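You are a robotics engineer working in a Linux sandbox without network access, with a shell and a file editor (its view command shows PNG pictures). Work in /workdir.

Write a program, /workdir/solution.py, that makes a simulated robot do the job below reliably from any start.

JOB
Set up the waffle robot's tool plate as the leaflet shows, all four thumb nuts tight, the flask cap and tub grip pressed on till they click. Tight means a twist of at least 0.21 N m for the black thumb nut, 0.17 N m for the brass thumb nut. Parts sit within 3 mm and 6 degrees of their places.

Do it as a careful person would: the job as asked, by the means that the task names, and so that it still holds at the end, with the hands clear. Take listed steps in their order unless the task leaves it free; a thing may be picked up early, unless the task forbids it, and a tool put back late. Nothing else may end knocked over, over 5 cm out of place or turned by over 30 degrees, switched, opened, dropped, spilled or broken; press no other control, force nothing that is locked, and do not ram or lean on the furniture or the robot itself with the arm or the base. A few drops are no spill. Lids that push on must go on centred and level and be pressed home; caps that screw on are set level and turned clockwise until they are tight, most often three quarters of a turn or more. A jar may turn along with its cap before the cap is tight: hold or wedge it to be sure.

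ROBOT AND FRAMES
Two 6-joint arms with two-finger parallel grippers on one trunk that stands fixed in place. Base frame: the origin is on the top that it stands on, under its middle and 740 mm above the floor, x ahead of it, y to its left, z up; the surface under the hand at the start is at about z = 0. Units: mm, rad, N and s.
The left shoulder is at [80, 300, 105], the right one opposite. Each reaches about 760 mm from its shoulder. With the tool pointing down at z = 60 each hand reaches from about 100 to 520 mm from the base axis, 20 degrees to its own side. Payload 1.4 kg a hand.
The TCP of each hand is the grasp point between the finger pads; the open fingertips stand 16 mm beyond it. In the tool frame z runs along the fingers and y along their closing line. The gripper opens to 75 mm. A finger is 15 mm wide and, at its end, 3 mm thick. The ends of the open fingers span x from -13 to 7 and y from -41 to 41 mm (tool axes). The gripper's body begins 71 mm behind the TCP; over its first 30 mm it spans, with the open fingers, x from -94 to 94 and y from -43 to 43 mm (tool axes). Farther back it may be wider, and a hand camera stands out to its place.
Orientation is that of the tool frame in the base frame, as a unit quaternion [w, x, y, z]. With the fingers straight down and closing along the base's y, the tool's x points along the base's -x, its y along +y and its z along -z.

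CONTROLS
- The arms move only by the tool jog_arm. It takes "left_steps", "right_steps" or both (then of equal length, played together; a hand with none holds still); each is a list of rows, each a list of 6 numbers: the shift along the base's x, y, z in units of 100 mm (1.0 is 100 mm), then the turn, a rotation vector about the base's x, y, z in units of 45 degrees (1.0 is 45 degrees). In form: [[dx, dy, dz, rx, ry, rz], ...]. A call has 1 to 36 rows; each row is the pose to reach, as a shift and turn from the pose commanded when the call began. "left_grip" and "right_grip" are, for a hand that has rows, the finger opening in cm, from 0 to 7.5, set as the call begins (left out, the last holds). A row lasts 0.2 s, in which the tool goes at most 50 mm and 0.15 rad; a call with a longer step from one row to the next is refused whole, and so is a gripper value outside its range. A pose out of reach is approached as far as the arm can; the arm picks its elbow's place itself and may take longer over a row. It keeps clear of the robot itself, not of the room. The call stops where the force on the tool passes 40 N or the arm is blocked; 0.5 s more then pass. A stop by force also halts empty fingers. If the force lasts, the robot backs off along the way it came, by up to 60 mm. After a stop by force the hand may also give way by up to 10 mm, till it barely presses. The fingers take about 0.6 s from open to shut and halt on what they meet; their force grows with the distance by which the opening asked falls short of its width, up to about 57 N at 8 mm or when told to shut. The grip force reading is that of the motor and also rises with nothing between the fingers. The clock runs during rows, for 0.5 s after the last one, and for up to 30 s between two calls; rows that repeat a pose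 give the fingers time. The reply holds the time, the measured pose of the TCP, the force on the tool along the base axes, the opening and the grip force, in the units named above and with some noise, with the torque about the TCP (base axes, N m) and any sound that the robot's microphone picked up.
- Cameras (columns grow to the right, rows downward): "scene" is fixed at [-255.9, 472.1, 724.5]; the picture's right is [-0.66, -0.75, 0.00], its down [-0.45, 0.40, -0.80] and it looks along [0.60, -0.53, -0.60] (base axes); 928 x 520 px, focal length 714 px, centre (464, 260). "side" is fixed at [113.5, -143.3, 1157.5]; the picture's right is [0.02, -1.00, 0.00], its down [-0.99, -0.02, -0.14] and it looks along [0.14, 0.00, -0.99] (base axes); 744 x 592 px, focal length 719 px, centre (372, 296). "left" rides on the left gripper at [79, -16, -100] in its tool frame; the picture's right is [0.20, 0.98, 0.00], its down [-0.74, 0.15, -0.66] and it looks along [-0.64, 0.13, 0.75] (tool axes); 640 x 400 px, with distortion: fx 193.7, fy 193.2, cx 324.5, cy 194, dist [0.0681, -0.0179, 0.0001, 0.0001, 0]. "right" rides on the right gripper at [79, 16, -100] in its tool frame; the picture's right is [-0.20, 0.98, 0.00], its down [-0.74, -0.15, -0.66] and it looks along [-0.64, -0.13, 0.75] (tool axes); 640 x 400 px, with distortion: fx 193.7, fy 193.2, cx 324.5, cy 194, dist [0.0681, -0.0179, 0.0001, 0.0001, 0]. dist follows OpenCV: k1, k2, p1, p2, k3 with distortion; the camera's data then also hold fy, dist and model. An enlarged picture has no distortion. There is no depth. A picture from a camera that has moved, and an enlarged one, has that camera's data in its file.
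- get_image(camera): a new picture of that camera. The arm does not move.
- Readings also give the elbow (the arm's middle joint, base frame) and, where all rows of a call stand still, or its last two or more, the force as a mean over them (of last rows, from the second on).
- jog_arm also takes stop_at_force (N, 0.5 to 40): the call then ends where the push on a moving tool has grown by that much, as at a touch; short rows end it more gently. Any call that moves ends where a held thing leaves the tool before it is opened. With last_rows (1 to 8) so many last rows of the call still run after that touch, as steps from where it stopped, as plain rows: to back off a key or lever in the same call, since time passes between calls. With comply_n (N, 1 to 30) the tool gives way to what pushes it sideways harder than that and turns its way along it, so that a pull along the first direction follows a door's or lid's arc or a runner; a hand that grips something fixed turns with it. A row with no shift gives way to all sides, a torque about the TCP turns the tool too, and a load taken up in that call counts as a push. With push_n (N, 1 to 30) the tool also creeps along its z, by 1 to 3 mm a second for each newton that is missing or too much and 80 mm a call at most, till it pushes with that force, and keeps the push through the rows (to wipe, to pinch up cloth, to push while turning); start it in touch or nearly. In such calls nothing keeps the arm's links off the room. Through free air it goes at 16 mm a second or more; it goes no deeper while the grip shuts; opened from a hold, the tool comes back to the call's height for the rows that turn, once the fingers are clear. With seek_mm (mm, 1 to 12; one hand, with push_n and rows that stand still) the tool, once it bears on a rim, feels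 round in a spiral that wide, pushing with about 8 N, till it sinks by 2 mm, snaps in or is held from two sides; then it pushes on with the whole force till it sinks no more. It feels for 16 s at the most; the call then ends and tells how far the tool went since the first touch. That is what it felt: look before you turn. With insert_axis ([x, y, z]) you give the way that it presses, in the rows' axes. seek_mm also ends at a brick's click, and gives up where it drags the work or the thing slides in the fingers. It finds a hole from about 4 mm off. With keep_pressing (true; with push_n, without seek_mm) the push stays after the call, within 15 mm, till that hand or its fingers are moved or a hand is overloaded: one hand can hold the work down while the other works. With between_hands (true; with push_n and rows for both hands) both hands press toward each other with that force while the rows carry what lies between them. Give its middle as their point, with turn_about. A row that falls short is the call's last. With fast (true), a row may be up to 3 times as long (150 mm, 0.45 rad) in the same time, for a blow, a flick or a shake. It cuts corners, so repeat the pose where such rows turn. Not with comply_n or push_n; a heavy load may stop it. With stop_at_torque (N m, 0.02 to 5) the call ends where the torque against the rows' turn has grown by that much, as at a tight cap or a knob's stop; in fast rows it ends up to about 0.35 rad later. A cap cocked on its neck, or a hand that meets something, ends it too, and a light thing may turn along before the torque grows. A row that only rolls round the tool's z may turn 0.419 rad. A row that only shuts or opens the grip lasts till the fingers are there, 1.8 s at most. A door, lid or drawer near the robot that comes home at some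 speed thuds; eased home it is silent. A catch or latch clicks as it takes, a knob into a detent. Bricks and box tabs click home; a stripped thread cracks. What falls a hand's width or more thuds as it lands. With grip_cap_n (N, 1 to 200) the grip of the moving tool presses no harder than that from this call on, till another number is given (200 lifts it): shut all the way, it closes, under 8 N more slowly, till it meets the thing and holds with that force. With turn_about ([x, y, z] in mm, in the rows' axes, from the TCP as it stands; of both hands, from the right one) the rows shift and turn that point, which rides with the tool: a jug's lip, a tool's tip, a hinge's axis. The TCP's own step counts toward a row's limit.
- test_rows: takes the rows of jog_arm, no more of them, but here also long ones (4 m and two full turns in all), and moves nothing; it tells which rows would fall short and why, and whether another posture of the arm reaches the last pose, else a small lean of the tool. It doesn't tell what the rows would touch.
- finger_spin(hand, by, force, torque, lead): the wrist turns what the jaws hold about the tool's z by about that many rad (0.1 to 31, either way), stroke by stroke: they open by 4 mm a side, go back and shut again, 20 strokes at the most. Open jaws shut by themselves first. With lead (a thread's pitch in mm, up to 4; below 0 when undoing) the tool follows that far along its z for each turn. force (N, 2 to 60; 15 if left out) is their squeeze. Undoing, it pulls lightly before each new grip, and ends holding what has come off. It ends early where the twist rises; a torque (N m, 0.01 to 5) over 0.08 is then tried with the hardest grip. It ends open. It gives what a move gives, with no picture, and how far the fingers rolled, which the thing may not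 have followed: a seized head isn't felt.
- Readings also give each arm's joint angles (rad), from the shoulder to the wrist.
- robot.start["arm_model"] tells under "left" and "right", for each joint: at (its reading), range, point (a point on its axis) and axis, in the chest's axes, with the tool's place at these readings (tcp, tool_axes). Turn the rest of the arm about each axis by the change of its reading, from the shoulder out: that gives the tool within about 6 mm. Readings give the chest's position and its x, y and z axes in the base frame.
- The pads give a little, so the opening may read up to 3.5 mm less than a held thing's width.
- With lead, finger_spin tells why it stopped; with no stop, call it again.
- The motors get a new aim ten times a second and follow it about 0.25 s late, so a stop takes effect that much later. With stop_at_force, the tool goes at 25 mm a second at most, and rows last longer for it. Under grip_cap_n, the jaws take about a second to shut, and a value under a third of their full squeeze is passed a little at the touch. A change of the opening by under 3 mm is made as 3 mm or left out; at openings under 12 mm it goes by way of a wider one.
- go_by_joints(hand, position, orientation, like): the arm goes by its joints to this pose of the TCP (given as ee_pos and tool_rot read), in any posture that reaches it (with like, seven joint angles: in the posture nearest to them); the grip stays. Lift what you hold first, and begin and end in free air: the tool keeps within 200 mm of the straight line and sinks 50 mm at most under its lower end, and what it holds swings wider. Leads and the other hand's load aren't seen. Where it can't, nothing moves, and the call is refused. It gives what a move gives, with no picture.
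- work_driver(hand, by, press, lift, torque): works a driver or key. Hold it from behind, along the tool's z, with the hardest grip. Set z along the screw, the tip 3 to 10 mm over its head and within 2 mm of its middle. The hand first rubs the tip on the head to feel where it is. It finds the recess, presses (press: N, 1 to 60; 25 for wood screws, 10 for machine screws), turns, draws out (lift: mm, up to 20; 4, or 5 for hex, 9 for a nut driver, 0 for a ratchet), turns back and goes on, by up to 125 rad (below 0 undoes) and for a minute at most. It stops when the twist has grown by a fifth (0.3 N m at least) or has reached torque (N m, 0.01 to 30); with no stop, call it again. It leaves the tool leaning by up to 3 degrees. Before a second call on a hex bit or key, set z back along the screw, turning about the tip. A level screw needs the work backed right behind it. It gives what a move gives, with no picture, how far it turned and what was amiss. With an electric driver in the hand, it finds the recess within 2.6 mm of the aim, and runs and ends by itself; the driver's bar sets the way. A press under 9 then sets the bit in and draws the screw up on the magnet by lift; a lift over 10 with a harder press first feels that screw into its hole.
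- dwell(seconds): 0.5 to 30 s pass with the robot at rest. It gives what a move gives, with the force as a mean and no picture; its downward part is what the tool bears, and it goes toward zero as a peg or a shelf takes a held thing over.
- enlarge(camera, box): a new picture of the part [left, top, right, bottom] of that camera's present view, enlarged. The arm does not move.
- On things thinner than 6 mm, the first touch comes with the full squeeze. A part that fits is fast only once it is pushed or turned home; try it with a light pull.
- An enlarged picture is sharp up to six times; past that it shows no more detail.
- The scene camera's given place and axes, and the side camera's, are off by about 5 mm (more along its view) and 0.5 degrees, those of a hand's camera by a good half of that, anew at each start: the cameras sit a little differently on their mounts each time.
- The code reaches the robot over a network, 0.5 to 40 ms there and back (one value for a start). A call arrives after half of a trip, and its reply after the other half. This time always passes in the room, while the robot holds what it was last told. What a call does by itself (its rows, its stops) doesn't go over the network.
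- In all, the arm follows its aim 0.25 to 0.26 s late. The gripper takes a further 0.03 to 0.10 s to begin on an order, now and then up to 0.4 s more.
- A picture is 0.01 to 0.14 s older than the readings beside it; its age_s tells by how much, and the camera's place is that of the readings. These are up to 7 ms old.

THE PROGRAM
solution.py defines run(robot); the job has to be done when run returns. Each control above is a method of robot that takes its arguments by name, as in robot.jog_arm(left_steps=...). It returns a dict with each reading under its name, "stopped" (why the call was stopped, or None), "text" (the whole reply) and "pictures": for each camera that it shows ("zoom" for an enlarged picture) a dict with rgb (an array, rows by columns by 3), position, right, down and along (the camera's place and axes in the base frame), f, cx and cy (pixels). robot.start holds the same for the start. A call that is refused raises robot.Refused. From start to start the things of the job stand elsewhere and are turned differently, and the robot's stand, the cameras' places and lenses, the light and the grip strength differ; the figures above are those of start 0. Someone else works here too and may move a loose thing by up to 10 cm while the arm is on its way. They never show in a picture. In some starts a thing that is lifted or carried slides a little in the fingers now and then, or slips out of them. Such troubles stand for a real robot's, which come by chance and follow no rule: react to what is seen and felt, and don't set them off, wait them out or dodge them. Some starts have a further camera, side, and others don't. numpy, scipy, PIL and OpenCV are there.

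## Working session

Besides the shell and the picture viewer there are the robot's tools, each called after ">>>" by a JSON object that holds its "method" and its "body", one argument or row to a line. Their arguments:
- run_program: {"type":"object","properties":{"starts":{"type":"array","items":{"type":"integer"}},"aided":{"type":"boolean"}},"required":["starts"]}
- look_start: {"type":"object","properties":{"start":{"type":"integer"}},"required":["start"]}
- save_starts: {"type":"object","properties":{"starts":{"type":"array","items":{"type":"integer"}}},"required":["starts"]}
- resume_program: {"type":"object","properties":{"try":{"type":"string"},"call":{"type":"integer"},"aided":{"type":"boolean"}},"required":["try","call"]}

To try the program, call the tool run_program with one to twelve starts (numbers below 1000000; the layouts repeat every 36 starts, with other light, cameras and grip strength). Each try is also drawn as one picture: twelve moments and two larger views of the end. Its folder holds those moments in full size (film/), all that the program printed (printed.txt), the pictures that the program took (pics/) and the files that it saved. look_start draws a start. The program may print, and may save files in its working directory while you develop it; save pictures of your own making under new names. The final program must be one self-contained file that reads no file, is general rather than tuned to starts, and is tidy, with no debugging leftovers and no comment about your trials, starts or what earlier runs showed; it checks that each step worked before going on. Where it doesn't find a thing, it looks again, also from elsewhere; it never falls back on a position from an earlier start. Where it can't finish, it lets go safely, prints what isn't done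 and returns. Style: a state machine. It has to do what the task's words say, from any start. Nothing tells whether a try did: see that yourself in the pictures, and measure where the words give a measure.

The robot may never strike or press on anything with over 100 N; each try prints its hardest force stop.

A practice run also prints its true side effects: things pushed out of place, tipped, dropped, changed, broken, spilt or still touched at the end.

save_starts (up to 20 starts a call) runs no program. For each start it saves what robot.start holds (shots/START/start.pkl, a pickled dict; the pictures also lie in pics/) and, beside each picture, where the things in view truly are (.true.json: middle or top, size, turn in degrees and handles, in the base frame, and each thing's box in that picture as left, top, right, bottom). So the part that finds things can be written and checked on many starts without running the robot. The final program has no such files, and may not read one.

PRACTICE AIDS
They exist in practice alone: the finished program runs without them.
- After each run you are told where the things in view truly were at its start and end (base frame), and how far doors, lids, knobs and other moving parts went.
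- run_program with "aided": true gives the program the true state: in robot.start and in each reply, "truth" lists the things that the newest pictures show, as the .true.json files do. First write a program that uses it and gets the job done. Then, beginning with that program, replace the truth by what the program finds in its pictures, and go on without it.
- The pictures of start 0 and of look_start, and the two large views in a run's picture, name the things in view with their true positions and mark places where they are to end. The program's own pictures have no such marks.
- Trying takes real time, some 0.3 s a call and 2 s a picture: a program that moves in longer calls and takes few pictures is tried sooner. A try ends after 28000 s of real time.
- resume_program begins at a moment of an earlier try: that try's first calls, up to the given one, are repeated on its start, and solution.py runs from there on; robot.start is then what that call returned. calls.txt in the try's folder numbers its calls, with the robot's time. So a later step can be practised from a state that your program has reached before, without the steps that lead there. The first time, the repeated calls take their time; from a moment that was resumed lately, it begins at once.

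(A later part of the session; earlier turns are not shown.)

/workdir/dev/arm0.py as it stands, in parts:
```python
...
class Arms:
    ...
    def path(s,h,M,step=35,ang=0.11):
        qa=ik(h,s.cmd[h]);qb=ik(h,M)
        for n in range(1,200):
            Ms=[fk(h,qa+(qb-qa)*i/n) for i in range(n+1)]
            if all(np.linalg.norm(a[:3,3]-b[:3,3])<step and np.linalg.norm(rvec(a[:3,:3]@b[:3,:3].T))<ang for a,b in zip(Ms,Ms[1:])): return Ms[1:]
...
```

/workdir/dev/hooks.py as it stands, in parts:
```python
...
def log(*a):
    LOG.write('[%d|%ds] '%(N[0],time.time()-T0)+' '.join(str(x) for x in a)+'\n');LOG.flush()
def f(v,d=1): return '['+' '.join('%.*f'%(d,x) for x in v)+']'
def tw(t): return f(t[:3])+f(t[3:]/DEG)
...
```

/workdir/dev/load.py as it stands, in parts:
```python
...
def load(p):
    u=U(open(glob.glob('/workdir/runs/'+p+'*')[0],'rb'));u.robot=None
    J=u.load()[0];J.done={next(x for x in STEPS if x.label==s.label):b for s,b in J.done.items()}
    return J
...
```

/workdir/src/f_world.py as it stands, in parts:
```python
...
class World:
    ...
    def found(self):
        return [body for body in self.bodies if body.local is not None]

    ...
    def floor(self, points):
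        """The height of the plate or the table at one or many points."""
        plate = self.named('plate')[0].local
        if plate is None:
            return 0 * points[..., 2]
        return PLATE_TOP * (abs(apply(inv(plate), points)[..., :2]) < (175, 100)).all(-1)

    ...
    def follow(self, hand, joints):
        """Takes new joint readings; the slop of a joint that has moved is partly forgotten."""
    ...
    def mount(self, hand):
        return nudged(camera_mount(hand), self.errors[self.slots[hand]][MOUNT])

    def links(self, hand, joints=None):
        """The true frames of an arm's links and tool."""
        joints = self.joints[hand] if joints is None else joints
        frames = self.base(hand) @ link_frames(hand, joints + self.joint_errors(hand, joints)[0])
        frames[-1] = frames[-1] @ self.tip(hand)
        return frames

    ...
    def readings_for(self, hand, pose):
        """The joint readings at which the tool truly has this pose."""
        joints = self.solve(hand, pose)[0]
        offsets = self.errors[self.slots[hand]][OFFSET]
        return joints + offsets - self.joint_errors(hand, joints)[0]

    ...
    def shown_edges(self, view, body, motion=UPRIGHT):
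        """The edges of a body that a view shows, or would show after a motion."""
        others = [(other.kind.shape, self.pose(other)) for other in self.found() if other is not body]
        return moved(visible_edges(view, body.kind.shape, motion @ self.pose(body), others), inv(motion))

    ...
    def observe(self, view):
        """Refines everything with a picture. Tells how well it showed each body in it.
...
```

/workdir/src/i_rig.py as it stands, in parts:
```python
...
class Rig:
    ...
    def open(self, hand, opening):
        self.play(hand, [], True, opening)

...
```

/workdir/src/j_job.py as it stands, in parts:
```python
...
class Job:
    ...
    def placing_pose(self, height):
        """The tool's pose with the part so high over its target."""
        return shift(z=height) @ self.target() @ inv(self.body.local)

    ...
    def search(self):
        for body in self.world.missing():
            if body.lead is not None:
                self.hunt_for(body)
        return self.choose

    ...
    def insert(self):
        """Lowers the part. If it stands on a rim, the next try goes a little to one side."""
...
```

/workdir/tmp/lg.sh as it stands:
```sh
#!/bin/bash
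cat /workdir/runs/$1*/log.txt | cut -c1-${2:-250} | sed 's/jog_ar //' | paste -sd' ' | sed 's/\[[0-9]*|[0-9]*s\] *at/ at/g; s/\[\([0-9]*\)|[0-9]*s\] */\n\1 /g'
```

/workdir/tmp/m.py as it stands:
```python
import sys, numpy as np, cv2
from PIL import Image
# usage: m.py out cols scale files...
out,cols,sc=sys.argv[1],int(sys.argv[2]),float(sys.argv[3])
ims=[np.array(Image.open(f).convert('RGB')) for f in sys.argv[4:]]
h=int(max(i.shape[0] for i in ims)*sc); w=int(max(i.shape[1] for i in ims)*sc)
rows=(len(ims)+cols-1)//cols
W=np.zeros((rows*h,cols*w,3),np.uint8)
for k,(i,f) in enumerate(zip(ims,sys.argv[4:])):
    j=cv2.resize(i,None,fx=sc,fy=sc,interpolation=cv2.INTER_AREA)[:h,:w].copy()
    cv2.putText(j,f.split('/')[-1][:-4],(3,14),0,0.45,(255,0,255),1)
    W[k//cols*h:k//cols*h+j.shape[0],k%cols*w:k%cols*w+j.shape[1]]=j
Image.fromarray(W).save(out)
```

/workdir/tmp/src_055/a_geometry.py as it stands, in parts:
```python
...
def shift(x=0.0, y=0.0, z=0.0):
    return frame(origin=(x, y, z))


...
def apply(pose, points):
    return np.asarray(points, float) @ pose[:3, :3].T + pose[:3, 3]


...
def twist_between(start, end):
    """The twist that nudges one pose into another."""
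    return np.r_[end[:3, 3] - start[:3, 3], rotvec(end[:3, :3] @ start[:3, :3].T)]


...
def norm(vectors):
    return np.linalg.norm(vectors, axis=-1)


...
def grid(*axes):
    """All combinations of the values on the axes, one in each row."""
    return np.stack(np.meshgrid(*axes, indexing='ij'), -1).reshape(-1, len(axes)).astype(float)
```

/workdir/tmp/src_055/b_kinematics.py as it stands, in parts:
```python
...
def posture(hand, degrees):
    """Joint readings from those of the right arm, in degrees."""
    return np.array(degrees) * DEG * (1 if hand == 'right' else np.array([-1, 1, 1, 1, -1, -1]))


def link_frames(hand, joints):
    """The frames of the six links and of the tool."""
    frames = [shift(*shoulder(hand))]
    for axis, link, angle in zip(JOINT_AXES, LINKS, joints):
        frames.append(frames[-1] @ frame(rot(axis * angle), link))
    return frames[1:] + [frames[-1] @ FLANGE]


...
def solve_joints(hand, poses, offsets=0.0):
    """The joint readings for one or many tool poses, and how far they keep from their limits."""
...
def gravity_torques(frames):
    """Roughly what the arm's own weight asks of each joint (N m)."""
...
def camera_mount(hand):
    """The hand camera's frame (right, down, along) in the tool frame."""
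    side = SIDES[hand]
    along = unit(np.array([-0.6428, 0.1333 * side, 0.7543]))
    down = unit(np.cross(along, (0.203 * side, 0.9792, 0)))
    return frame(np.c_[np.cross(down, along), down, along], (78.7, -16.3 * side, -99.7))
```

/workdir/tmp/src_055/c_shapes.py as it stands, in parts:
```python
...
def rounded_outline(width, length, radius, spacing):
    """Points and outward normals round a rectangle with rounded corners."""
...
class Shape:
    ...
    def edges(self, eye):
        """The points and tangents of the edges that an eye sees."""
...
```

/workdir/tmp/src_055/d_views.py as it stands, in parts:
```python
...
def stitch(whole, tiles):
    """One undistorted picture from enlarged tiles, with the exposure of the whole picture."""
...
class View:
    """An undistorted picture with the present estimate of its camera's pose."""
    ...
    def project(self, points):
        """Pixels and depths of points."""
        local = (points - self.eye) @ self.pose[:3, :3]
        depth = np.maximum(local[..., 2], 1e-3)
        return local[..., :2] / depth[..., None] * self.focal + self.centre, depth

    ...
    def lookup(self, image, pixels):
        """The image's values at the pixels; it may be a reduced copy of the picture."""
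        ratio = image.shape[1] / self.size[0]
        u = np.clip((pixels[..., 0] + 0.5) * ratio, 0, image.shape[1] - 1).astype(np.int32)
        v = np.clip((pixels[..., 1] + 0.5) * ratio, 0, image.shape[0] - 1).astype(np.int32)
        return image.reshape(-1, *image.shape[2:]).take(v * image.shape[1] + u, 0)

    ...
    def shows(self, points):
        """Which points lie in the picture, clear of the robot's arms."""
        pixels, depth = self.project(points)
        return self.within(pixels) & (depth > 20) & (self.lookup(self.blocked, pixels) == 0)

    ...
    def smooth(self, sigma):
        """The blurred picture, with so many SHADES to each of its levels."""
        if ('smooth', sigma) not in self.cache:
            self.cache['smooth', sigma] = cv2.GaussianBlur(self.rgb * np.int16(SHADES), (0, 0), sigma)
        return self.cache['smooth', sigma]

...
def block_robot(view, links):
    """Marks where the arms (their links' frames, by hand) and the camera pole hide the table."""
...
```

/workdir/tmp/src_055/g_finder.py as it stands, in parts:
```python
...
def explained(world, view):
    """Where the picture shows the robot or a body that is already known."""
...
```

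```bash
cd /workdir; cat > dev/replay.py <<'EOF'
"""Rebuilds the stitched views of a run's first survey from its saved pictures."""
from load import *
def read(j):
    d=json.load(open(j));d['rgb']=np.array(Image.open(j[:-4]+'png').convert('RGB'));return d
def groups(run):
    calls=[l.split()[-1] for l in open('/workdir/runs/%s/calls.txt'%run)]
    files=sorted(glob.glob('/workdir/runs/%s/pics/*.json'%run),key=lambda p:int(os.path.basename(p).split('_')[0]))
    out=[]
    for p in files:
        n,cam=os.path.basename(p)[:-5].split('_')
        if int(n)==0: continue
        pos=np.array(json.load(open(p))['position'])
        if cam!='zoom': out.append([cam,p,[],pos])
        elif out and norm(out[-1][3]-pos)<1.5: out[-1][2].append(p)
        else: return out
    return out
def views(run,J,most=40):
    w=J.world
    for cam,p,tiles,_ in groups(run)[:most]:
        if not tiles: continue
        pic=stitch(read(p),[read(t) for t in tiles]);v=View(cam,pic)
        for h in SIDES: w.follow(h,posture(h,j_job.PARK))
        if cam in SIDES:
            tool=v.given@inv(camera_mount(cam))
            v.joints=solve_joints(cam,shift(*np.median(J.rig.camera_shifts[cam],0))@tool)[0];w.follow(cam,v.joints)
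            back=inv(w.mount(cam));v.screens=[(PALM,back),*[(FINGERS[s],back@shift(y=s*OPEN/2)) for s in FINGERS]]
        w.aim(v);block_robot(v,{h:w.links(h) for h in SIDES})
        yield v
def first_state(run):
    return load(run+'/'+sorted(os.path.basename(p) for p in glob.glob('/workdir/runs/%s/s*_choose.pkl'%run))[0])
def tones_of(view):
    small = cv2.resize(view.smooth(1.2), None, fx=0.5, fy=0.5, interpolation=cv2.INTER_AREA)
    logs = np.log(small / np.float32(SHADES) + 4)
    tones = np.dstack([logs[..., 1], logs[..., 0] - logs[..., 1], logs[..., 1] - logs[..., 2]])
    spots = AREA[20:300:4, ::4].reshape(-1, 3)
    samples = view.lookup(tones, view.project(spots[view.shows(spots)])[0])
    brown = samples[(samples[:, 0] > 3.7) & (abs(samples[:, 1:] - 0.35) < 0.27).all(1)]
    return tones-np.median(brown,0) if len(brown)>=30 else None
EOF
cat > tmp/t149.py <<'EOF'
import sys;sys.path.insert(0,'/workdir/dev')
from replay import *
run='058_start149';J=first_state(run)
for i,v in enumerate(views(run,J,28)):
    p=np.array([138,-138,18.])
    if not v.shows(p[None])[0]: continue
    t=tones_of(v)
    ring=p*(1,1,0)+30*np.array([[np.cos(a),np.sin(a),0] for a in np.arange(12)*np.pi/6])
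    print(i+1,v.camera,f(np.median(v.lookup(t,v.project(p+grid((-5,0,5),(-5,0,5),[0]))[0]),0),2),'ring',f(np.median(v.lookup(t,v.project(ring)[0]),0),2),v.lookup(v.rgb,v.project(p[None])[0]))
EOF
python3 tmp/t149.py
```

```text
2 side [0.41 -0.08 0.15] ring [0.13 -0.02 -0.05] [[206 166 100]]
7 right [0.41 -0.09 0.19] ring [0.10 -0.02 -0.04] [[224 187 111]]
8 right [0.56 -0.07 0.40] ring [0.16 -0.01 -0.02] [[250 203  96]]
11 left [0.42 -0.08 0.30] ring [0.04 -0.00 -0.02] [[192 147  73]]
16 left [0.44 -0.09 0.18] ring [0.11 -0.02 -0.04] [[213 167  98]]
24 right [0.41 -0.08 0.26] ring [0.08 -0.02 -0.05] [[225 184 103]]
25 right [0.36 -0.08 0.31] ring [-0.02 -0.01 -0.01] [[229 187 101]]
```

```bash
cd /workdir; cat > tmp/paint.py <<'EOF'
import sys;sys.path.insert(0,'/workdir/dev')
from replay import *
out=[]
runs=[os.path.basename(p) for p in sorted(glob.glob('/workdir/runs/05[4578]_*'))][int(sys.argv[1])::2]
for run in runs:
    try: J=first_state(run)
    except Exception as e: print(run,'no state');continue
    w=J.world
    for i,v in enumerate(views(run,J,10)):
        w.observe(v);t=tones_of(v)
        if t is None: continue
        for b in w.found():
            k=b.kind
            if not k.core or k.name=='plate': continue
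            e=w.shown_edges(v,b)
            if len(e)<0.85*len(k.shape.edges(apply(inv(b.local),v.eye))[0]): continue
            W,L,lo,hi=k.core
            pts=apply(b.local,np.c_[rounded_outline(W-6,L-6,W/2-3.5 if not k.folds else 2,4)[0][:,:2]*0.8,np.zeros(len(rounded_outline(W-6,L-6,W/2-3.5 if not k.folds else 2,4)[0]))]+Z*(hi+lo)/2)
            pts[:,2]=apply(b.local,np.vstack(k.shape.solids))[:,2].max()-1 if k.name in('grip','cap','nut','brass') else hi-1
            out.append((run,i,v.camera,k.name,v.lookup(t,v.project(pts)[0])))
        spots=AREA[30:300:6,100:800:6].reshape(-1,3);spots=spots[v.shows(spots)]
        px=v.project(spots)[0];free=v.lookup(explained(w,v),px)==0
        free&=w.floor(spots)==0
        out.append((run,i,v.camera,'table',v.lookup(t,px[free])))
pickle.dump(out,open('/workdir/tmp/paint%s.pkl'%sys.argv[1],'wb'))
EOF
(python3 tmp/paint.py 0 & python3 tmp/paint.py 1; wait) 2>&1 | tail
```

```text
  File "/workdir/tmp/paint.py", line 10, in <module>
    w.observe(v);t=tones_of(v)
    ~~~~~~~~~^^^
  File "/workdir/dev/hooks.py", line 45, in observe
    log('  view',V[0],v.camera,' '.join('%s %.2f'%(b.kind.name,s) for b,s in S.items()))
    ~~~^^^^^^^^^^^^^^^^^^^^^^^^^^^^^^^^^^^^^^^^^^^^^^^^^^^^^^^^^^^^^^^^^^^^^^^^^^^^^^^^^
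  File "/workdir/dev/hooks.py", line 12, in log
    LOG.write('[%d|%ds] '%(N[0],time.time()-T0)+' '.join(str(x) for x in a)+'\n');LOG.flush()
    ^^^^^^^^^
AttributeError: 'NoneType' object has no attribute 'write'
```

```bash
cd /workdir; tmp/lg.sh 058_start149 200 | awk '$1>=520 && $1<=655' | grep -v -E "^[0-9]+ [lr] [0-9]+ .*zzz" | cut -c1-200 | grep -E "CHECK|RELEASE|INSERT|APPROACH|held err|RUN_DOWN|TIGHTEN|REACH|RESEAT" | head -50; tmp/lg.sh 058_start149 400 | grep FINISH
```

```text
520 APPROACH skewer left w12+14 tilt 1 skew 0 at [473 185 0] -> final 
532 held err [171.5 189.9 -18.4][0.7 -1.9 16.5] slide [-0.4 -0.0 1.5][0.2 -0.4 -0.2] 
534 held err [0.9 1.3 17.8][0.1 -0.1 -0.2] slide [-0.4 -0.1 1.3][0.4 -0.7 0.1] 
536 held err [0.1 -0.6 7.9][0.1 -0.1 -0.1] slide [-0.5 -0.2 1.2][0.4 -1.0 0.1] 
536 INSERT [0.1 -0.6 7.9][0.1 -0.1 -0.1] 
538 RELEASE [-0.8 0.4 1.6][-0.1 0.0 0.1] 
541 CHECK [-0.7 0.0 0.6] 1.6 
543 APPROACH skewer left w12+14 tilt -10 skew 0 at [255 279 0] -> final 
555 held err [-49.9 321.6 -17.5][-0.8 -0.3 144.0] slide [-0.7 0.1 0.4][-0.4 -0.8 0.2] 
557 held err [-4.8 1.2 16.4][0.2 0.5 0.4] slide [-0.7 0.1 0.4][-0.6 -0.8 -0.0] 
559 held err [-1.6 -2.5 8.6][0.1 0.1 -0.2] slide [-0.7 0.1 0.4][-0.6 -0.8 -0.0] 
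561 held err [0.3 -0.5 7.1][0.0 0.0 -0.0] slide [-0.7 0.1 0.4][-0.6 -0.7 0.0] 
561 INSERT [0.3 -0.5 7.1][0.0 0.0 -0.0] 
563 RELEASE [2.4 -0.1 0.7][-0.3 -0.9 -0.1] 
566 CHECK [1.3 -0.2 -0.2] 1.2 
568 APPROACH clamp left w60+14 tilt 0 skew 0 at [455 313 -0] -> final 
583 held err [149.4 335.0 -27.5][-0.1 -0.2 104.4] slide [-0.0 -0.2 0.9][-0.0 -0.1 -0.1] 
585 held err [-1.6 1.3 37.4][0.4 0.2 0.5] slide [-0.0 -0.1 0.9][-0.3 -0.2 -0.2] 
587 held err [-0.5 0.2 26.9][0.5 0.4 -0.0] slide [-0.1 0.0 1.0][-0.4 -0.2 -0.3] 
587 INSERT [-0.5 0.2 26.9][0.5 0.4 -0.0] 
592 RELEASE [-0.4 0.2 0.9][-0.7 0.1 -0.2] 
595 CHECK [0.5 0.3 1.9] 0.3 
595 CHECK [0.5 0.3 1.9] 0.3 
598 APPROACH brass right w24+14 tilt 0 skew 0 at [468 -287 0] -> final 
610 held err [162.3 -265.5 -44.9][0.3 0.4 -44.7] slide [-0.0 -0.1 -1.6][-0.1 0.4 0.0] 
612 held err [-0.7 -1.6 19.2][-0.2 0.2 -0.2] slide [-0.0 -0.0 -1.7][-0.2 0.4 0.0] 
614 held err [0.2 -0.6 12.1][-0.1 0.2 -0.2] slide [0.0 -0.0 -1.8][-0.3 0.4 0.0] 
614 INSERT [0.2 -0.6 12.1][-0.1 0.2 -0.2] 
615 RELEASE [-0.5 0.2 4.7][0.2 0.1 0.1] 
618 REACH_NUT [0.0 0.2 5.5] 0.6 
623 RUN_DOWN [0.2 0.1 5.0] 0.2 
626 RUN_DOWN [0.2 -0.0 4.6] 0.2 
629 RUN_DOWN [0.3 0.0 3.8] 0.5 
632 RUN_DOWN [0.4 0.1 3.3] 0.5 
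635 RUN_DOWN [0.4 0.1 2.7] 0.6 
638 RUN_DOWN [1.1 -0.4 2.1] 0.7 
641 TIGHTEN [1.6 -0.8 1.7] 0.7 
653 CHECK [1.1 -0.7 1.6] 0.9 
655 APPROACH tub right w50+14 tilt 0 skew 0 at [199 -508 0] -> final 
1458 FINISH cradle [-0.2 0.4 -0.2] 0.2 holder [-0.1 0.3 -0.3] 0.0 dock [-0.2 -0.1 -0.4] 0.3 nut [0.0 -0.1 -0.0] 0.2 nut [0.1 -0.0 -0.1] 0.6 nut [-0.1 0.0 -0.0] 0.2 body [-3.1 1.0 2.0] 4.8 skewer [1.9 0.1 -1.8] 5.4 skewer [4.2 -0.3 0.3] 5.7 clamp [3.0 0.8 -0.7] 4.5 brass [3.6 1.6 -0.1] 4.7 tub [0.8 0.6 0.2] 0.3 flask [0.7 0.7 0.8] 0.0 grip [-0.1 -0.0 -1.5] 1.7 
```

```bash
cd /workdir; sed -i 's/^from load import \*/from load import *\nimport hooks\nWorld.observe=hooks._obs;World._absorb=hooks._abs;Hunt.add=hooks._add/' dev/replay.py; (python3 tmp/paint.py 0 > tmp/p0.txt 2>&1 &  python3 tmp/paint.py 1 > tmp/p1.txt 2>&1 &) ; cat > tmp/skw.py <<'EOF'
import glob,re,os,sys
for p in sorted(glob.glob('/workdir/runs/0[45][0-9]_*/log.txt')):
    cur=None;out=[]
    for l in open(p):
        m=re.search(r'APPROACH (\w+) (\w+)',l)
        if m: cur=m[1]
        if cur=='skewer' and ' RELEASE ' in l and '[' in l.split('RELEASE')[1]: rel=re.findall(r'\[([^\]]*)\]',l.split('RELEASE')[1])[0]
        if ' CHECK ' in l and cur in('skewer','clamp','brass'):
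            v=l.split('CHECK')[1].strip();s='%s %s'%(cur[0],v) if cur=='skewer' else '%s z%s a%s'%(cur[0],v.split(']')[0].split()[-1],v.split(']')[1].strip())
            if not out or out[-1]!=s: out.append(s)
        if 'RESEAT' in l: out.append('RESEAT')
    if out: print(p.split('/')[-2],' | '.join(out)[:230])
EOF
python3 tmp/skw.py | tail -62; sed -n '/def fork_body_shape/,/def clamp_shape/p' src/c_shapes.py
```

```text
041_start19 b z0.0 a2.1
043_start39 s [-0.5 0.5 -0.1] 0.8 | s [-0.4 -0.3 -0.1] 1.0 | c z-0.5 a0.4 | b z-0.9 a2.1
043_start41 s [-0.4 0.5 0.0] 0.8 | s [-0.2 -0.2 -0.1] 0.5 | c z-0.3 a0.3 | b z-1.0 a1.2
043_start44 s [-0.5 0.0 -0.2] 0.9 | s [-0.6 0.2 0.6] 1.2 | c z0.5 a3.4 | b z1.4 a0.7
044_start44 RESEAT | s [0.3 -0.1 0.3] 0.4 | s [0.2 0.3 0.2] 0.3 | c z-0.0 a0.3 | b z-0.9 a0.7
045_start40 s [-0.3 0.1 -0.2] 0.8 | s [-0.5 0.1 -0.4] 0.5 | c z-0.3 a0.4 | b z-0.9 a0.8
045_start42 s [-0.2 0.5 0.4] 1.4 | s [-0.3 0.3 -0.4] 0.6 | c z-0.1 a0.3 | b z-0.9 a0.7
045_start45 s [-0.6 0.0 0.1] 1.6 | s [-0.4 -0.3 -0.5] 0.1 | c z0.4 a3.5 | RESEAT | s [0.2 0.0 -0.4] 1.2 | s [0.2 -0.3 0.1] 0.6 | c z-0.2 a0.4 | b z-0.7 a1.0
049_start47 s [-0.3 -0.3 0.2] 0.4 | s [-0.5 0.1 -0.2] 0.5 | c z-0.5 a0.2
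049_start48 s [1.1 -0.3 0.0] 0.7 | s [0.2 -0.2 0.3] 0.5 | c z1.0 a3.9 | RESEAT | s [0.5 -0.3 0.1] 0.8 | s [0.6 -0.4 0.5] 0.6 | c z-0.1 a0.3 | b z-0.2 a1.1
049_start51 s [0.7 0.4 0.4] 0.5 | s [-0.4 -0.1 0.1] 0.3 | c z0.2 a0.0 | b z-0.7 a1.4
049_start52 s [-0.1 0.5 -0.1] 0.9 | s [-0.2 -0.1 0.1] 0.5 | c z-0.3 a0.5
049_start53 s [-0.5 0.4 0.1] 0.5 | s [-0.2 -0.3 -0.1] 0.7 | c z-0.1 a0.5 | b z-1.3 a1.2
049_start54 s [-0.4 0.0 -0.5] 0.3 | s [-0.4 0.0 -0.4] 1.0 | c z-0.3 a0.4 | b z-0.6 a0.6
049_start55 s [0.0 -0.1 -0.1] 0.2 | s [-0.1 0.1 -0.2] 0.4 | c z-0.0 a0.1 | b z0.2 a0.8
053_start52 b z-0.7 a0.5
054_start72 s [0.0 -0.1 0.5] 1.6 | s [-0.1 -0.4 -0.1] 0.2 | c z-0.2 a0.2 | b z-0.6 a0.8
054_start73 s [-0.2 0.2 0.2] 0.7 | s [-0.6 -0.3 -0.1] 0.8 | c z-0.1 a0.1 | b z-0.9 a2.1
054_start75 s [0.5 -0.2 2.5] 2.5 | s [0.5 0.2 0.3] 0.5 | s [-0.6 -0.1 -0.2] 0.3 | c z-0.5 a0.4 | b z-1.0 a0.3
054_start76 s [-0.3 0.0 -0.1] 0.6 | s [-0.2 -0.3 -0.1] 0.7 | c z-0.4 a0.5 | b z-0.4 a1.3
054_start77 s [-0.4 -0.0 -0.1] 0.3 | s [0.7 0.4 0.5] 0.8 | c z-0.3 a0.3 | b z-0.9 a0.4
054_start78 s [-0.4 0.3 -0.6] 0.7 | s [-0.3 0.0 -0.4] 0.7 | c z-0.5 a0.2 | b z-1.0 a0.6
054_start79 s [-0.4 -0.0 -0.1] 0.5 | s [-0.3 -0.3 -0.2] 0.5 | c z-0.3 a0.4 | b z-1.3 a1.3
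054_start80 s [0.1 0.4 0.2] 0.6 | s [-0.3 -0.1 -0.2] 0.8 | c z-0.1 a0.4 | b z-0.6 a1.0
054_start81 s [-0.7 0.4 0.1] 0.9 | s [-0.5 -0.2 -0.2] 0.6 | c z-0.4 a0.3 | b z-1.0 a1.5
054_start82 s [-0.7 0.3 0.1] 0.4 | s [-0.5 0.2 -0.3] 0.9 | c z-0.7 a0.4 | b z-0.3 a1.0
054_start83 s [-0.7 0.3 -0.3] 2.2 | s [-0.5 -0.4 -0.2] 0.5 | c z0.3 a3.3 | RESEAT | s [0.6 0.2 0.3] 0.4 | s [0.5 -0.0 0.5] 0.7 | c z-0.5 a0.5 | b z-0.7 a2.8
055_start74 s [-0.4 0.2 -0.2] 0.7 | s [-0.6 -0.3 -0.2] 0.6 | c z-0.1 a0.5 | b z-0.6 a1.1
055_start76 s [-0.2 0.3 -0.1] 1.0 | s [-0.1 -0.3 -0.0] 0.4 | c z-0.4 a0.5 | b z-1.3 a0.8
055_start84 s [1.8 -0.3 -0.3] 1.3 | s [0.4 -0.3 0.1] 1.0 | c z0.8 a3.7 | RESEAT | s [-0.0 0.1 0.1] 0.8 | s [-0.3 -0.0 -0.0] 0.6 | c z-0.1 a0.6 | b z-0.5 a1.3
055_start85 s [-0.4 -0.1 -0.0] 0.6 | s [-0.5 -0.1 0.0] 0.6 | c z0.6 a3.6 | RESEAT | s [-0.2 -0.5 0.3] 0.2 | s [-0.4 -0.1 0.1] 0.9 | c z-0.2 a0.2 | b z-1.0 a1.4
055_start86 s [-0.4 -0.3 -0.2] 0.6 | s [-0.1 0.1 -0.1] 0.3 | c z-0.4 a0.5 | b z-0.5 a0.7
055_start87 s [0.6 0.1 0.0] 0.2 | s [-0.1 0.1 0.0] 0.4 | c z0.2 a0.3 | b z-0.8 a1.0
055_start88 s [-0.3 -0.2 0.2] 0.6 | s [-0.3 -0.2 -0.0] 0.6 | c z-0.4 a0.5 | b z-0.5 a1.0
055_start89 s [-0.2 0.1 0.4] 1.0 | s [-0.5 0.0 -0.2] 0.4 | c z-0.4 a0.4 | b z-1.2 a0.7
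055_start90 s [-0.1 -0.1 0.0] 0.5 | s [-0.6 0.1 -0.3] 0.4 | c z-0.3 a0.3 | b z-0.3 a0.7
055_start91 s [-1.1 0.1 -1.5] 1.8 | s [-0.2 -0.4 -0.2] 0.4 | c z0.8 a3.3 | RESEAT | s [3.6 0.1 1.4] 4.7 | s [-0.5 0.3 -0.0] 0.3 | s [-0.5 -0.2 -0.1] 1.0 | c z-0.2 a0.4 | b z-0.8 a2.2
058_start144 s [-0.6 0.3 -0.1] 0.3 | s [-0.4 -0.0 -0.2] 0.9 | c z-0.1 a0.2 | b z-0.6 a2.9
058_start147 s [-0.2 0.0 -0.3] 1.4 | s [-0.3 -0.3 -0.3] 0.3 | c z-0.6 a0.1 | b z-1.0 a1.1
058_start149 s [-0.7 0.0 0.6] 1.6 | s [1.3 -0.2 -0.2] 1.2 | c z1.9 a0.3 | b z1.6 a0.9
058_start151 s [-0.3 0.0 -0.1] 0.9 | s [-0.7 -0.4 -0.1] 0.5 | c z-0.2 a0.4 | b z-0.3 a2.4
058_start153 s [-0.7 0.0 0.4] 1.7
058_start155 s [-0.3 -0.2 -0.2] 0.6 | s [-0.4 0.1 -0.4] 0.7 | c z-0.2 a0.4 | b z-0.5 a0.5
058_start84 s [0.6 0.4 0.1] 0.4 | s [0.4 -0.1 0.2] 0.7 | c z-0.4 a0.3 | b z-0.8 a0.7
058_start85 s [-0.4 0.2 0.2] 0.8 | s [-0.4 0.1 -0.4] 0.4 | c z-0.3 a0.2 | b z-0.9 a1.4
058_start90 s [-0.6 0.5 -0.1] 0.7 | s [-0.4 -0.3 -0.2] 0.7 | c z-0.6 a0.4 | b z-0.4 a0.2
058_start91 s [-0.2 0.1 0.9] 1.0 | s [-0.1 -0.1 0.1] 0.3 | c z-0.2 a0.2 | b z-1.5 a1.7
def fork_body_shape():
    shape = Shape()
    shape.block(0, 0, 60, 44, 0, 10, 2, rings=('foot',))
    shape.block(0, 0, 25, 44, 10, 16, 0.3, rings=('top',), corners=())
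    for i in (1, -1):
        shape.block(27.75 * i, 0, 4.5, 44, 10, 16, 0.3, rings=('top',), corners=((i, 1), (i, -1)))
        for j in (1, -1):
            shape.block(19 * i, 20.25 * j, 15, 3.5, 10, 13, 0.1, rings=('top',), corners=(),
                        keep=lambda x, y: abs(abs(x) - 19) < 6.5)
    shape.pin(0, 0, 6, 16, 45, 1)
    return shape


def skewer_shape():
    shape = Shape()
    shape.block(0, 0, 12, 36, 0, 12)
    shape.wire(grid([0], np.arange(19.5, 92, 3), [6]), Y, 1.5)
    shape.solid(0, 62, 2.4, 88, 4.8, 7.2)
    return shape


def clamp_shape():
```

```bash
cd /workdir; tmp/lg.sh 058_start91 220 | awk '$1>=1105 && $1<=1160' | cut -c1-220 | head -80; python3 tmp/m.py tmp/a.png 3 0.6 $(for n in $(tmp/lg.sh 058_start91 220 | awk '$1>=1105 && $1<=1140' | grep -o 'view [0-9]*' | cut -d' ' -f2 | tail -6); do printf "runs/058_start91/v%03d.jpg " $n; done)
```

```text
1105 APPROACH cap left w29+14 tilt 0 skew 0 at [489 242 0] -> final 
1106 l 16 [97.5 36.2 -4.8]  -> [487.2 239.1 96.5] F [0 0 2] M [-0.03 0.06 0.02] gap 37.4 0.0   t1463  at [0.1 -0.5 -0.0] 
1107 l 1 [0.0 0.0 0.0] {'left_grip': 4.3} -> [487.1 239.3 96.5] F [0 -0 0] M [0.00 0.04 -0.01] gap 43.3 0.0   t1464 
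1108 view 311 left plate 1.00 cradle 0.78 tub 0.88 cap 0.95 
1109 l 4 [2.8 0.1 -52.6]  -> [489.6 240.3 44.8] F [1 -0 2] M [0.03 0.05 0.05] gap 43.3 0.1   t1465  at [0.5 0.3 0.3] 
1110 view 312 left cap 0.97 
1111 l 2 [-0.1 -0.9 -20.3]  -> [489.3 240.4 24.0] F [0 1 1] M [0.03 0.06 0.02] gap 43.3 0.0   t1466  at [-0.1 1.0 -0.4] 
1112 view 313 left cap 0.97 
1112 GRASP  
1113 l 1 [0.8 -0.7 -4.2]  -> [488.6 238.9 17.9] F [4 -0 1] M [0.04 0.01 -0.04] gap 43.3 0.1   t1467  at [-1.1 -0.5 -0.5] 
1114 l 1 [-0.5 0.5 -0.5]  -> [488.5 238.1 17.7] F [-3 1 -1] M [0.00 -0.03 0.00] gap 43.3 0.1   t1468  at [-1.2 -1.3 -0.7] 
1115 l 1 [0.3 0.8 0.3]  -> [490.7 239.1 19.0] F [-9 1 -0] M [0.00 -0.04 -0.01] gap 43.3 0.1   t1468  at [1.0 -0.3 0.6] 
1116 l 1 [0.8 0.4 -5.1]  -> [490.6 239.4 14.7] F [0 -0 1] M [0.06 0.05 -0.04] gap 43.3 0.1   t1469  at [0.7 0.1 0.3] 
1117 l 1 [0.0 0.0 0.0] {'grip_cap_n': 200.0, 'left_grip': 0.0} -> [490.1 239.2 14.5] F [1 0 1] M [0.04 0.04 0.03] gap 27.7 55.3   t1470 
1118 l 2 [-0.6 -0.1 10.5]  -> [489.8 239.2 22.2] F [0 1 -2] M [0.02 -0.03 -0.03] gap 27.7 55.0   t1471  at [-0.1 -0.0 -0.3] 
1119 view 314 left cap 0.99 
1119 held err [186.7 -43.4 -88.1][-0.7 -0.8 164.9] slide [-1.0 0.1 0.2][-0.6 -0.3 -0.1] 
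1119 CARRY  
1120 l 32 [-179.4 50.0 116.7]  -> [309.7 290.4 141.1] F [3 -0 2] M [-0.02 0.03 0.03] gap 27.7 55.0   t1478  at [0.3 -0.2 0.7] 
1121 view 315 left holder 0.97 cradle 0.86 tub 0.68 plate 0.90 flask 0.80 nut 0.89 cap 0.99 
1121 held err [-0.3 1.4 24.4][-0.2 0.3 0.8] slide [-1.2 0.2 0.3][-0.8 -0.4 -0.1] 
1121 ALIGN  
1122 l 2 [0.6 1.1 -9.6]  -> [310.9 290.3 130.8] F [4 -1 1] M [-0.03 0.06 0.02] gap 27.7 55.1   t1480  at [0.8 -0.4 -0.4] 
1123 view 316 left holder 0.98 cradle 0.87 tub 0.53 plate 0.94 flask 0.84 cap 0.97 
1123 held err [0.9 1.4 14.2][-0.2 -0.3 0.0] slide [-1.3 0.2 0.4][-0.8 -0.5 -0.1] 
1124 l 1 [-1.8 0.7 0.6]  -> [309.7 291.4 132.0] F [-5 0 -2] M [0.02 -0.06 0.03] gap 27.7 55.4   t1481  at [-0.2 0.5 0.6] 
1125 view 317 left holder 0.98 cradle 0.85 tub 0.50 plate 0.93 flask 0.82 cap 0.96 
1125 held err [0.3 1.4 15.4][0.1 -0.1 -0.1] slide [-1.4 0.2 0.6][-0.9 -0.5 -0.1] 
1126 l 1 [0.6 -0.3 -1.1]  -> [309.8 291.2 131.3] F [1 -1 2] M [0.00 0.05 -0.03] gap 27.7 55.7   t1482  at [0.1 -0.7 -0.3] 
1127 view 318 left holder 0.98 cradle 0.87 tub 0.51 plate 0.93 flask 0.83 cap 0.97 
1127 held err [0.2 1.1 14.3][0.1 -0.1 -0.2] slide [-1.5 0.2 0.6][-0.9 -0.5 -0.1] 
1127 INSERT [0.2 1.1 14.3][0.1 -0.1 -0.2] 
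1128 l 3 [0.0 0.3 -7.0]  -> [309.5 291.8 127.3] F [2 -2 13] M [-0.28 -0.08 0.05] gap 27.7 54.6   t1483  at [-0.2 -0.2 2.6] 
1129 l 3 [0.0 0.1 -6.0]  -> [309.0 293.2 124.5] F [1 -2 21] M [-0.43 -0.16 0.00] gap 27.7 54.9   t1484  at [-0.8 1.3 5.8] 
1129 ALIGN  
1130 l 1 [-1.1 0.3 10.3]  -> [308.8 292.3 128.3] F [-4 0 -3] M [0.02 -0.05 0.00] gap 27.7 55.1   t1485  at [-0.9 0.4 0.3] 
1131 view 319 left holder 0.98 cradle 0.82 tub 0.32 plate 0.91 flask 0.88 cap 0.98 
1131 held err [-0.2 0.5 11.6][-7.7 -1.6 -0.2] slide [-3.2 0.2 0.5][-0.3 -8.6 -0.1] 
1132 l 2 [1.8 0.5 2.6]  -> [311.5 291.5 130.1] F [0 0 2] M [-0.05 0.07 -0.07] gap 27.7 54.6   t1486  at [0.3 -0.1 -0.1] 
1133 view 320 left holder 0.99 cradle 0.89 tub 0.94 cap 0.98 
1133 held err [0.9 2.0 11.3][-0.2 -0.2 0.0] slide [-3.3 0.3 0.5][-0.3 -8.6 -0.1] 
1134 l 1 [-0.3 -0.4 -0.2]  -> [310.8 291.4 130.0] F [-3 1 -1] M [-0.03 -0.04 0.00] gap 27.7 55.0   t1487  at [-0.2 0.2 -0.1] 
1135 view 321 left holder 0.99 cradle 0.91 plate 0.81 cap 0.99 
1135 held err [0.2 2.4 11.1][-0.2 0.1 0.1] slide [-3.3 0.3 0.5][-0.4 -8.6 -0.0] 
1135 INSERT [0.2 2.4 11.1][-0.2 0.1 0.1] 
1136 l 4 [0.8 -0.6 -10.3]  -> [310.9 293.8 127.7] F [2 -4 19] M [-0.42 -0.07 -0.01] gap 27.7 54.6   t1488  at [0.1 2.9 6.9] 
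1136 ALIGN  
1137 l 1 [-1.2 -0.1 10.9]  -> [310.9 291.7 130.7] F [-4 1 -2] M [0.04 -0.03 0.00] gap 27.7 55.2   t1489  at [0.1 0.6 -0.3] 
1138 view 322 left holder 0.99 cradle 0.91 cap 1.00 
1138 held err [0.4 1.0 12.0][-4.9 -1.1 -0.4] slide [-4.2 0.1 -0.1][0.0 -14.2 -0.0] 
1139 l 2 [1.8 0.6 1.7]  -> [312.3 290.0 131.5] F [-3 2 -1] M [-0.07 0.05 -0.04] gap 27.7 54.7   t1490  at [0.1 -1.0 -0.7] 
1140 view 323 left holder 0.98 cradle 0.98 plate 0.85 cap 1.00 
1140 held err [0.3 1.6 11.7][-0.3 -0.0 0.2] slide [-4.2 0.1 -0.3][0.1 -14.2 -0.0] 
1141 l 1 [-0.1 -0.6 -0.2]  -> [312.1 289.9 132.0] F [-3 2 -2] M [-0.01 -0.03 0.00] gap 27.7 55.1   t1491  at [-0.1 -0.5 -0.0] 
1142 view 324 left holder 0.99 cradle 0.99 plate 0.83 cap 1.00 
1142 held err [0.1 1.7 12.2][-0.2 0.2 0.2] slide [-4.1 0.1 -0.4][0.1 -14.2 -0.0] 
1142 INSERT [0.1 1.7 12.2][-0.2 0.2 0.2] 
1143 l 3 [1.1 -0.2 -8.1]  -> [312.2 292.8 130.3] F [3 -5 15] M [-0.38 -0.07 0.03] gap 27.7 54.7   t1493  at [-0.2 2.3 5.3] 
1143 ALIGN  
1144 l 1 [-1.5 -0.6 9.9]  -> [312.0 290.6 134.6] F [-3 2 -2] M [0.02 -0.06 -0.02] gap 27.7 55.2   t1494  at [-0.1 0.4 1.0] 
1145 view 325 left holder 0.99 cradle 0.98 plate 0.87 cap 0.98 
1145 held err [0.2 1.9 14.7][-0.1 -0.1 -0.3] slide [-4.2 0.1 -0.4][0.1 -14.7 0.0] 
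1146 l 1 [1.3 -0.6 -1.7]  -> [313.4 290.6 133.1] F [-1 -1 -0] M [0.01 0.00 0.01] gap 27.7 55.0   t1494  at [1.2 0.2 -0.6] 
1147 view 326 left holder 0.96 cradle 0.99 plate 0.87 cap 0.99 
1147 held err [1.1 1.4 13.5][-0.6 0.1 -0.2] slide [-4.2 0.1 -0.5][0.1 -15.0 0.0] 
1148 l 1 [-1.8 2.1 0.6]  -> [311.5 291.1 132.9] F [2 -1 1] M [0.00 0.04 -0.04] gap 27.7 54.9   t1495  at [-0.9 -0.2 -0.9] 
1149 view 327 left holder 0.99 cradle 0.99 plate 0.83 cap 0.99 
1149 held err [-0.8 2.6 13.0][-0.3 0.1 -0.0] slide [-4.2 0.1 -0.5][0.1 -15.2 0.0] 
1149 INSERT [-0.8 2.6 13.0][-0.3 0.1 -0.0] 
1150 l 3 [1.2 -1.7 -7.1]  -> [311.6 292.4 130.7] F [2 -2 10] M [-0.26 -0.04 0.00] gap 27.7 55.0   t1497  at [-0.1 2.3 4.0] 
1150 ALIGN  
1151 l 1 [-0.6 -0.1 8.0]  -> [312.0 290.9 134.3] F [-3 1 -2] M [0.07 -0.03 -0.04] gap 27.7 54.9   t1498  at [-0.3 0.7 0.2] 
1152 view 328 left holder 0.97 cradle 0.96 plate 0.85 cap 0.99 
1152 held err [-0.3 2.1 14.6][-0.0 -0.2 -0.3] slide [-4.2 0.1 -0.6][0.1 -15.4 0.0] 
1153 l 1 [0.1 0.2 -0.1]  -> [312.5 290.4 134.3] F [-3 0 -2] M [0.02 -0.06 -0.03] gap 27.7 54.7   t1499  at [0.3 -0.7 0.1] 
1154 view 329 left holder 0.99 cradle 0.97 plate 0.79 cap 1.00 
1154 held err [0.3 1.5 14.5][-0.4 -0.2 -0.1] slide [-4.2 0.1 -0.6][0.1 -15.5 0.0] 
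1155 l 1 [0.4 1.4 0.4]  -> [312.4 291.2 134.6] F [-3 1 -2] M [-0.04 -0.03 -0.02] gap 27.7 55.0   t1500  at [0.0 -0.2 0.4] 
1156 view 330 left holder 0.99 cradle 0.94 plate 0.87 cap 1.00 
1156 held err [0.2 2.1 14.8][-0.2 -0.1 0.3] slide [-4.3 0.1 -0.6][0.1 -15.6 0.0] 
```

View /workdir/tmp/a.png

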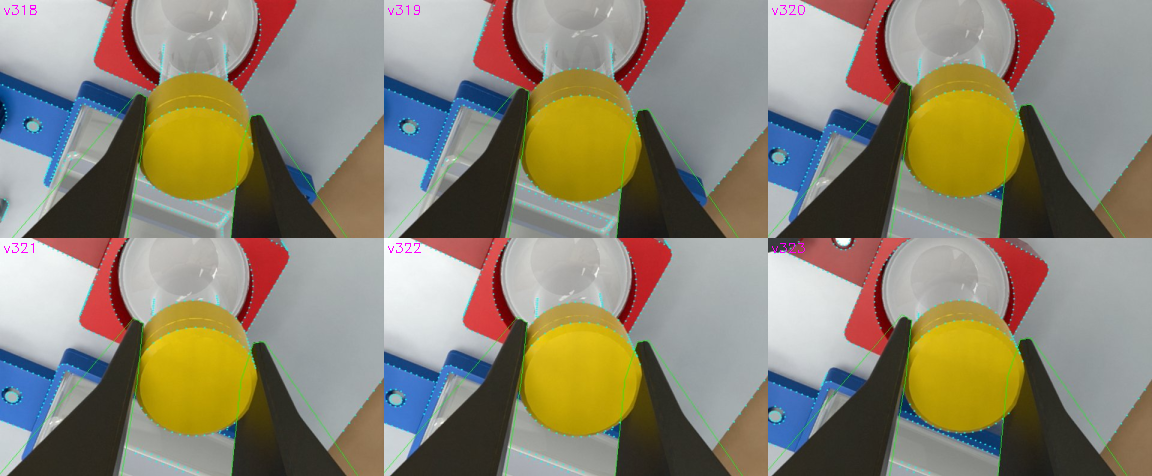

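```bash
cd /workdir; cat > tmp/t91.py <<'EOF'
import sys;sys.path.insert(0,'/workdir/dev')
from load import *
for st in ('058_start91/s1234_put','058_start91/s0925_put','058_start91/s0459_put'):
    J=load(st);w=J.world;h=J.hand
    e=w.errors[w.slots[h]]
    for i,n in enumerate(('offset','slop','flex','play')): print(n,f(e[6*i:6*i+6]/DEG,2))
    P=J.placing_pose(J.hover);q=w.readings_for(h,P)
    print('q',f(q/DEG),'torque',f(gravity_torques(link_frames(h,q+e[:6])),3),'err',tw(twist_between(P,w.tool(h,q))))
EOF
python3 tmp/t91.py; cat tmp/p0.txt tmp/p1.txt; ls -la tmp/paint*.pkl
```

```text
offset [0.92 0.38 0.51 -3.94 -2.88 2.69]
slop [-0.10 -0.03 -0.06 -0.13 0.03 0.03]
flex [0.00 0.03 0.04 0.15 0.11 0.00]
play [0.00 0.00 0.00 0.12 0.22 -0.07]
q [-20.9 9.4 8.7 -4.7 16.1 -56.6] torque [0.000 6.070 4.704 -0.265 -0.161 -0.001] err [-0.0 -0.0 0.0][-0.0 -0.0 -0.0]
offset [0.86 0.28 0.60 -3.94 -2.89 2.71]
slop [-0.07 0.00 0.04 -0.03 0.09 -0.11]
flex [0.00 0.04 0.03 -0.00 -0.01 0.00]
play [0.00 0.00 0.00 0.16 0.25 -0.04]
q [-21.7 6.2 24.6 -43.8 10.6 18.7] torque [0.000 5.991 5.081 0.292 -0.038 0.001] err [-0.0 -0.0 -0.0][-0.0 0.0 -0.0]
offset [0.47 0.40 0.66 -3.80 -2.86 2.79]
slop [-0.17 -0.00 0.01 -0.10 -0.10 0.08]
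flex [0.00 0.03 -0.02 -0.08 -0.02 0.00]
play [0.00 0.00 0.00 0.17 0.24 -0.02]
q [16.2 -10.5 43.8 -52.0 -3.3 -18.7] torque [0.000 3.721 5.128 0.405 0.031 0.000] err [0.0 0.0 0.0][0.0 -0.0 0.0]ls: cannot access 'tmp/paint*.pkl': No such file or directory
```

```bash
cd /workdir; cat > tmp/t91.py <<'EOF'
import sys;sys.path.insert(0,'/workdir/dev')
from load import *
J=load('058_start91/s1234_put');w=J.world;h=J.hand
s=np.array(J.rig.camera_shifts[h]);print(len(s),f(np.median(s,0),2))
for i in range(0,len(s),9): print(i,f(s[i],2),end='; ')
print()
for r in ('058_start84/s08','058_start144/s07','058_start147/s08'):
    p=sorted(glob.glob('/workdir/runs/'+r+'*'))[-1];J=load(p[len('/workdir/runs/'):])
    for h in SIDES:
        s=np.array(J.rig.camera_shifts[h]);print(r,h,len(s),f(np.median(s,0),2),f(s.std(0),2),f(abs(s-np.median(s,0)).max(0),2))
EOF
python3 tmp/t91.py; ls runs/058_start91/pics | tail -3
```

```text
337 [0.78 -0.93 1.39]
0 [0.26 0.77 0.86]; 9 [1.83 -0.67 1.30]; 18 [1.01 -2.79 1.33]; 27 [-1.51 -0.50 1.52]; 36 [1.78 -1.94 1.32]; 45 [-0.37 0.59 1.64]; 54 [0.19 -2.92 1.53]; 63 [-0.93 0.53 1.38]; 72 [0.04 0.61 1.38]; 81 [-1.49 -0.13 1.45]; 90 [-1.00 0.39 1.23]; 99 [1.95 -0.67 1.37]; 108 [-1.53 -0.40 1.55]; 117 [1.82 -0.30 1.37]; 126 [0.97 -0.11 2.14]; 135 [1.46 0.27 1.42]; 144 [0.19 -2.76 1.38]; 153 [0.37 -2.87 1.43]; 162 [0.36 -2.57 1.19]; 171 [-0.93 0.77 1.21]; 180 [-1.41 0.17 1.75]; 189 [-1.33 -0.01 1.65]; 198 [1.77 -0.90 1.39]; 207 [1.84 -0.72 1.46]; 216 [1.22 -1.43 1.66]; 225 [1.25 -0.85 2.01]; 234 [1.43 -0.83 1.95]; 243 [1.36 -0.85 1.56]; 252 [1.79 -0.72 1.41]; 261 [0.50 -2.70 1.41]; 270 [0.41 -1.06 2.46]; 279 [1.92 -0.65 1.41]; 288 [0.85 -2.57 1.36]; 297 [0.72 -2.84 0.96]; 306 [0.90 -2.94 0.68]; 315 [0.74 -2.96 1.03]; 324 [0.82 -2.78 0.71]; 333 [0.74 -2.84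 0.59]; 
058_start84/s08 left 72 [1.13 -0.44 0.05] [0.18 0.18 0.18] [0.38 0.43 0.58]
058_start84/s08 right 140 [-0.29 0.36 0.12] [0.19 0.19 0.18] [0.53 0.70 0.55]
058_start144/s07 left 59 [1.13 0.20 0.01] [0.15 0.16 0.17] [0.33 0.38 0.49]
058_start144/s07 right 135 [-0.51 -0.11 0.08] [0.20 0.20 0.17] [0.56 0.57 0.46]
058_start147/s08 left 77 [0.41 -0.88 -0.12] [0.18 0.15 0.18] [0.48 0.44 0.50]
058_start147/s08 right 145 [-0.12 0.22 -0.07] [0.19 0.18 0.17] [0.57 0.55 0.45]
995_zoom.png
996_zoom.json
996_zoom.png
```

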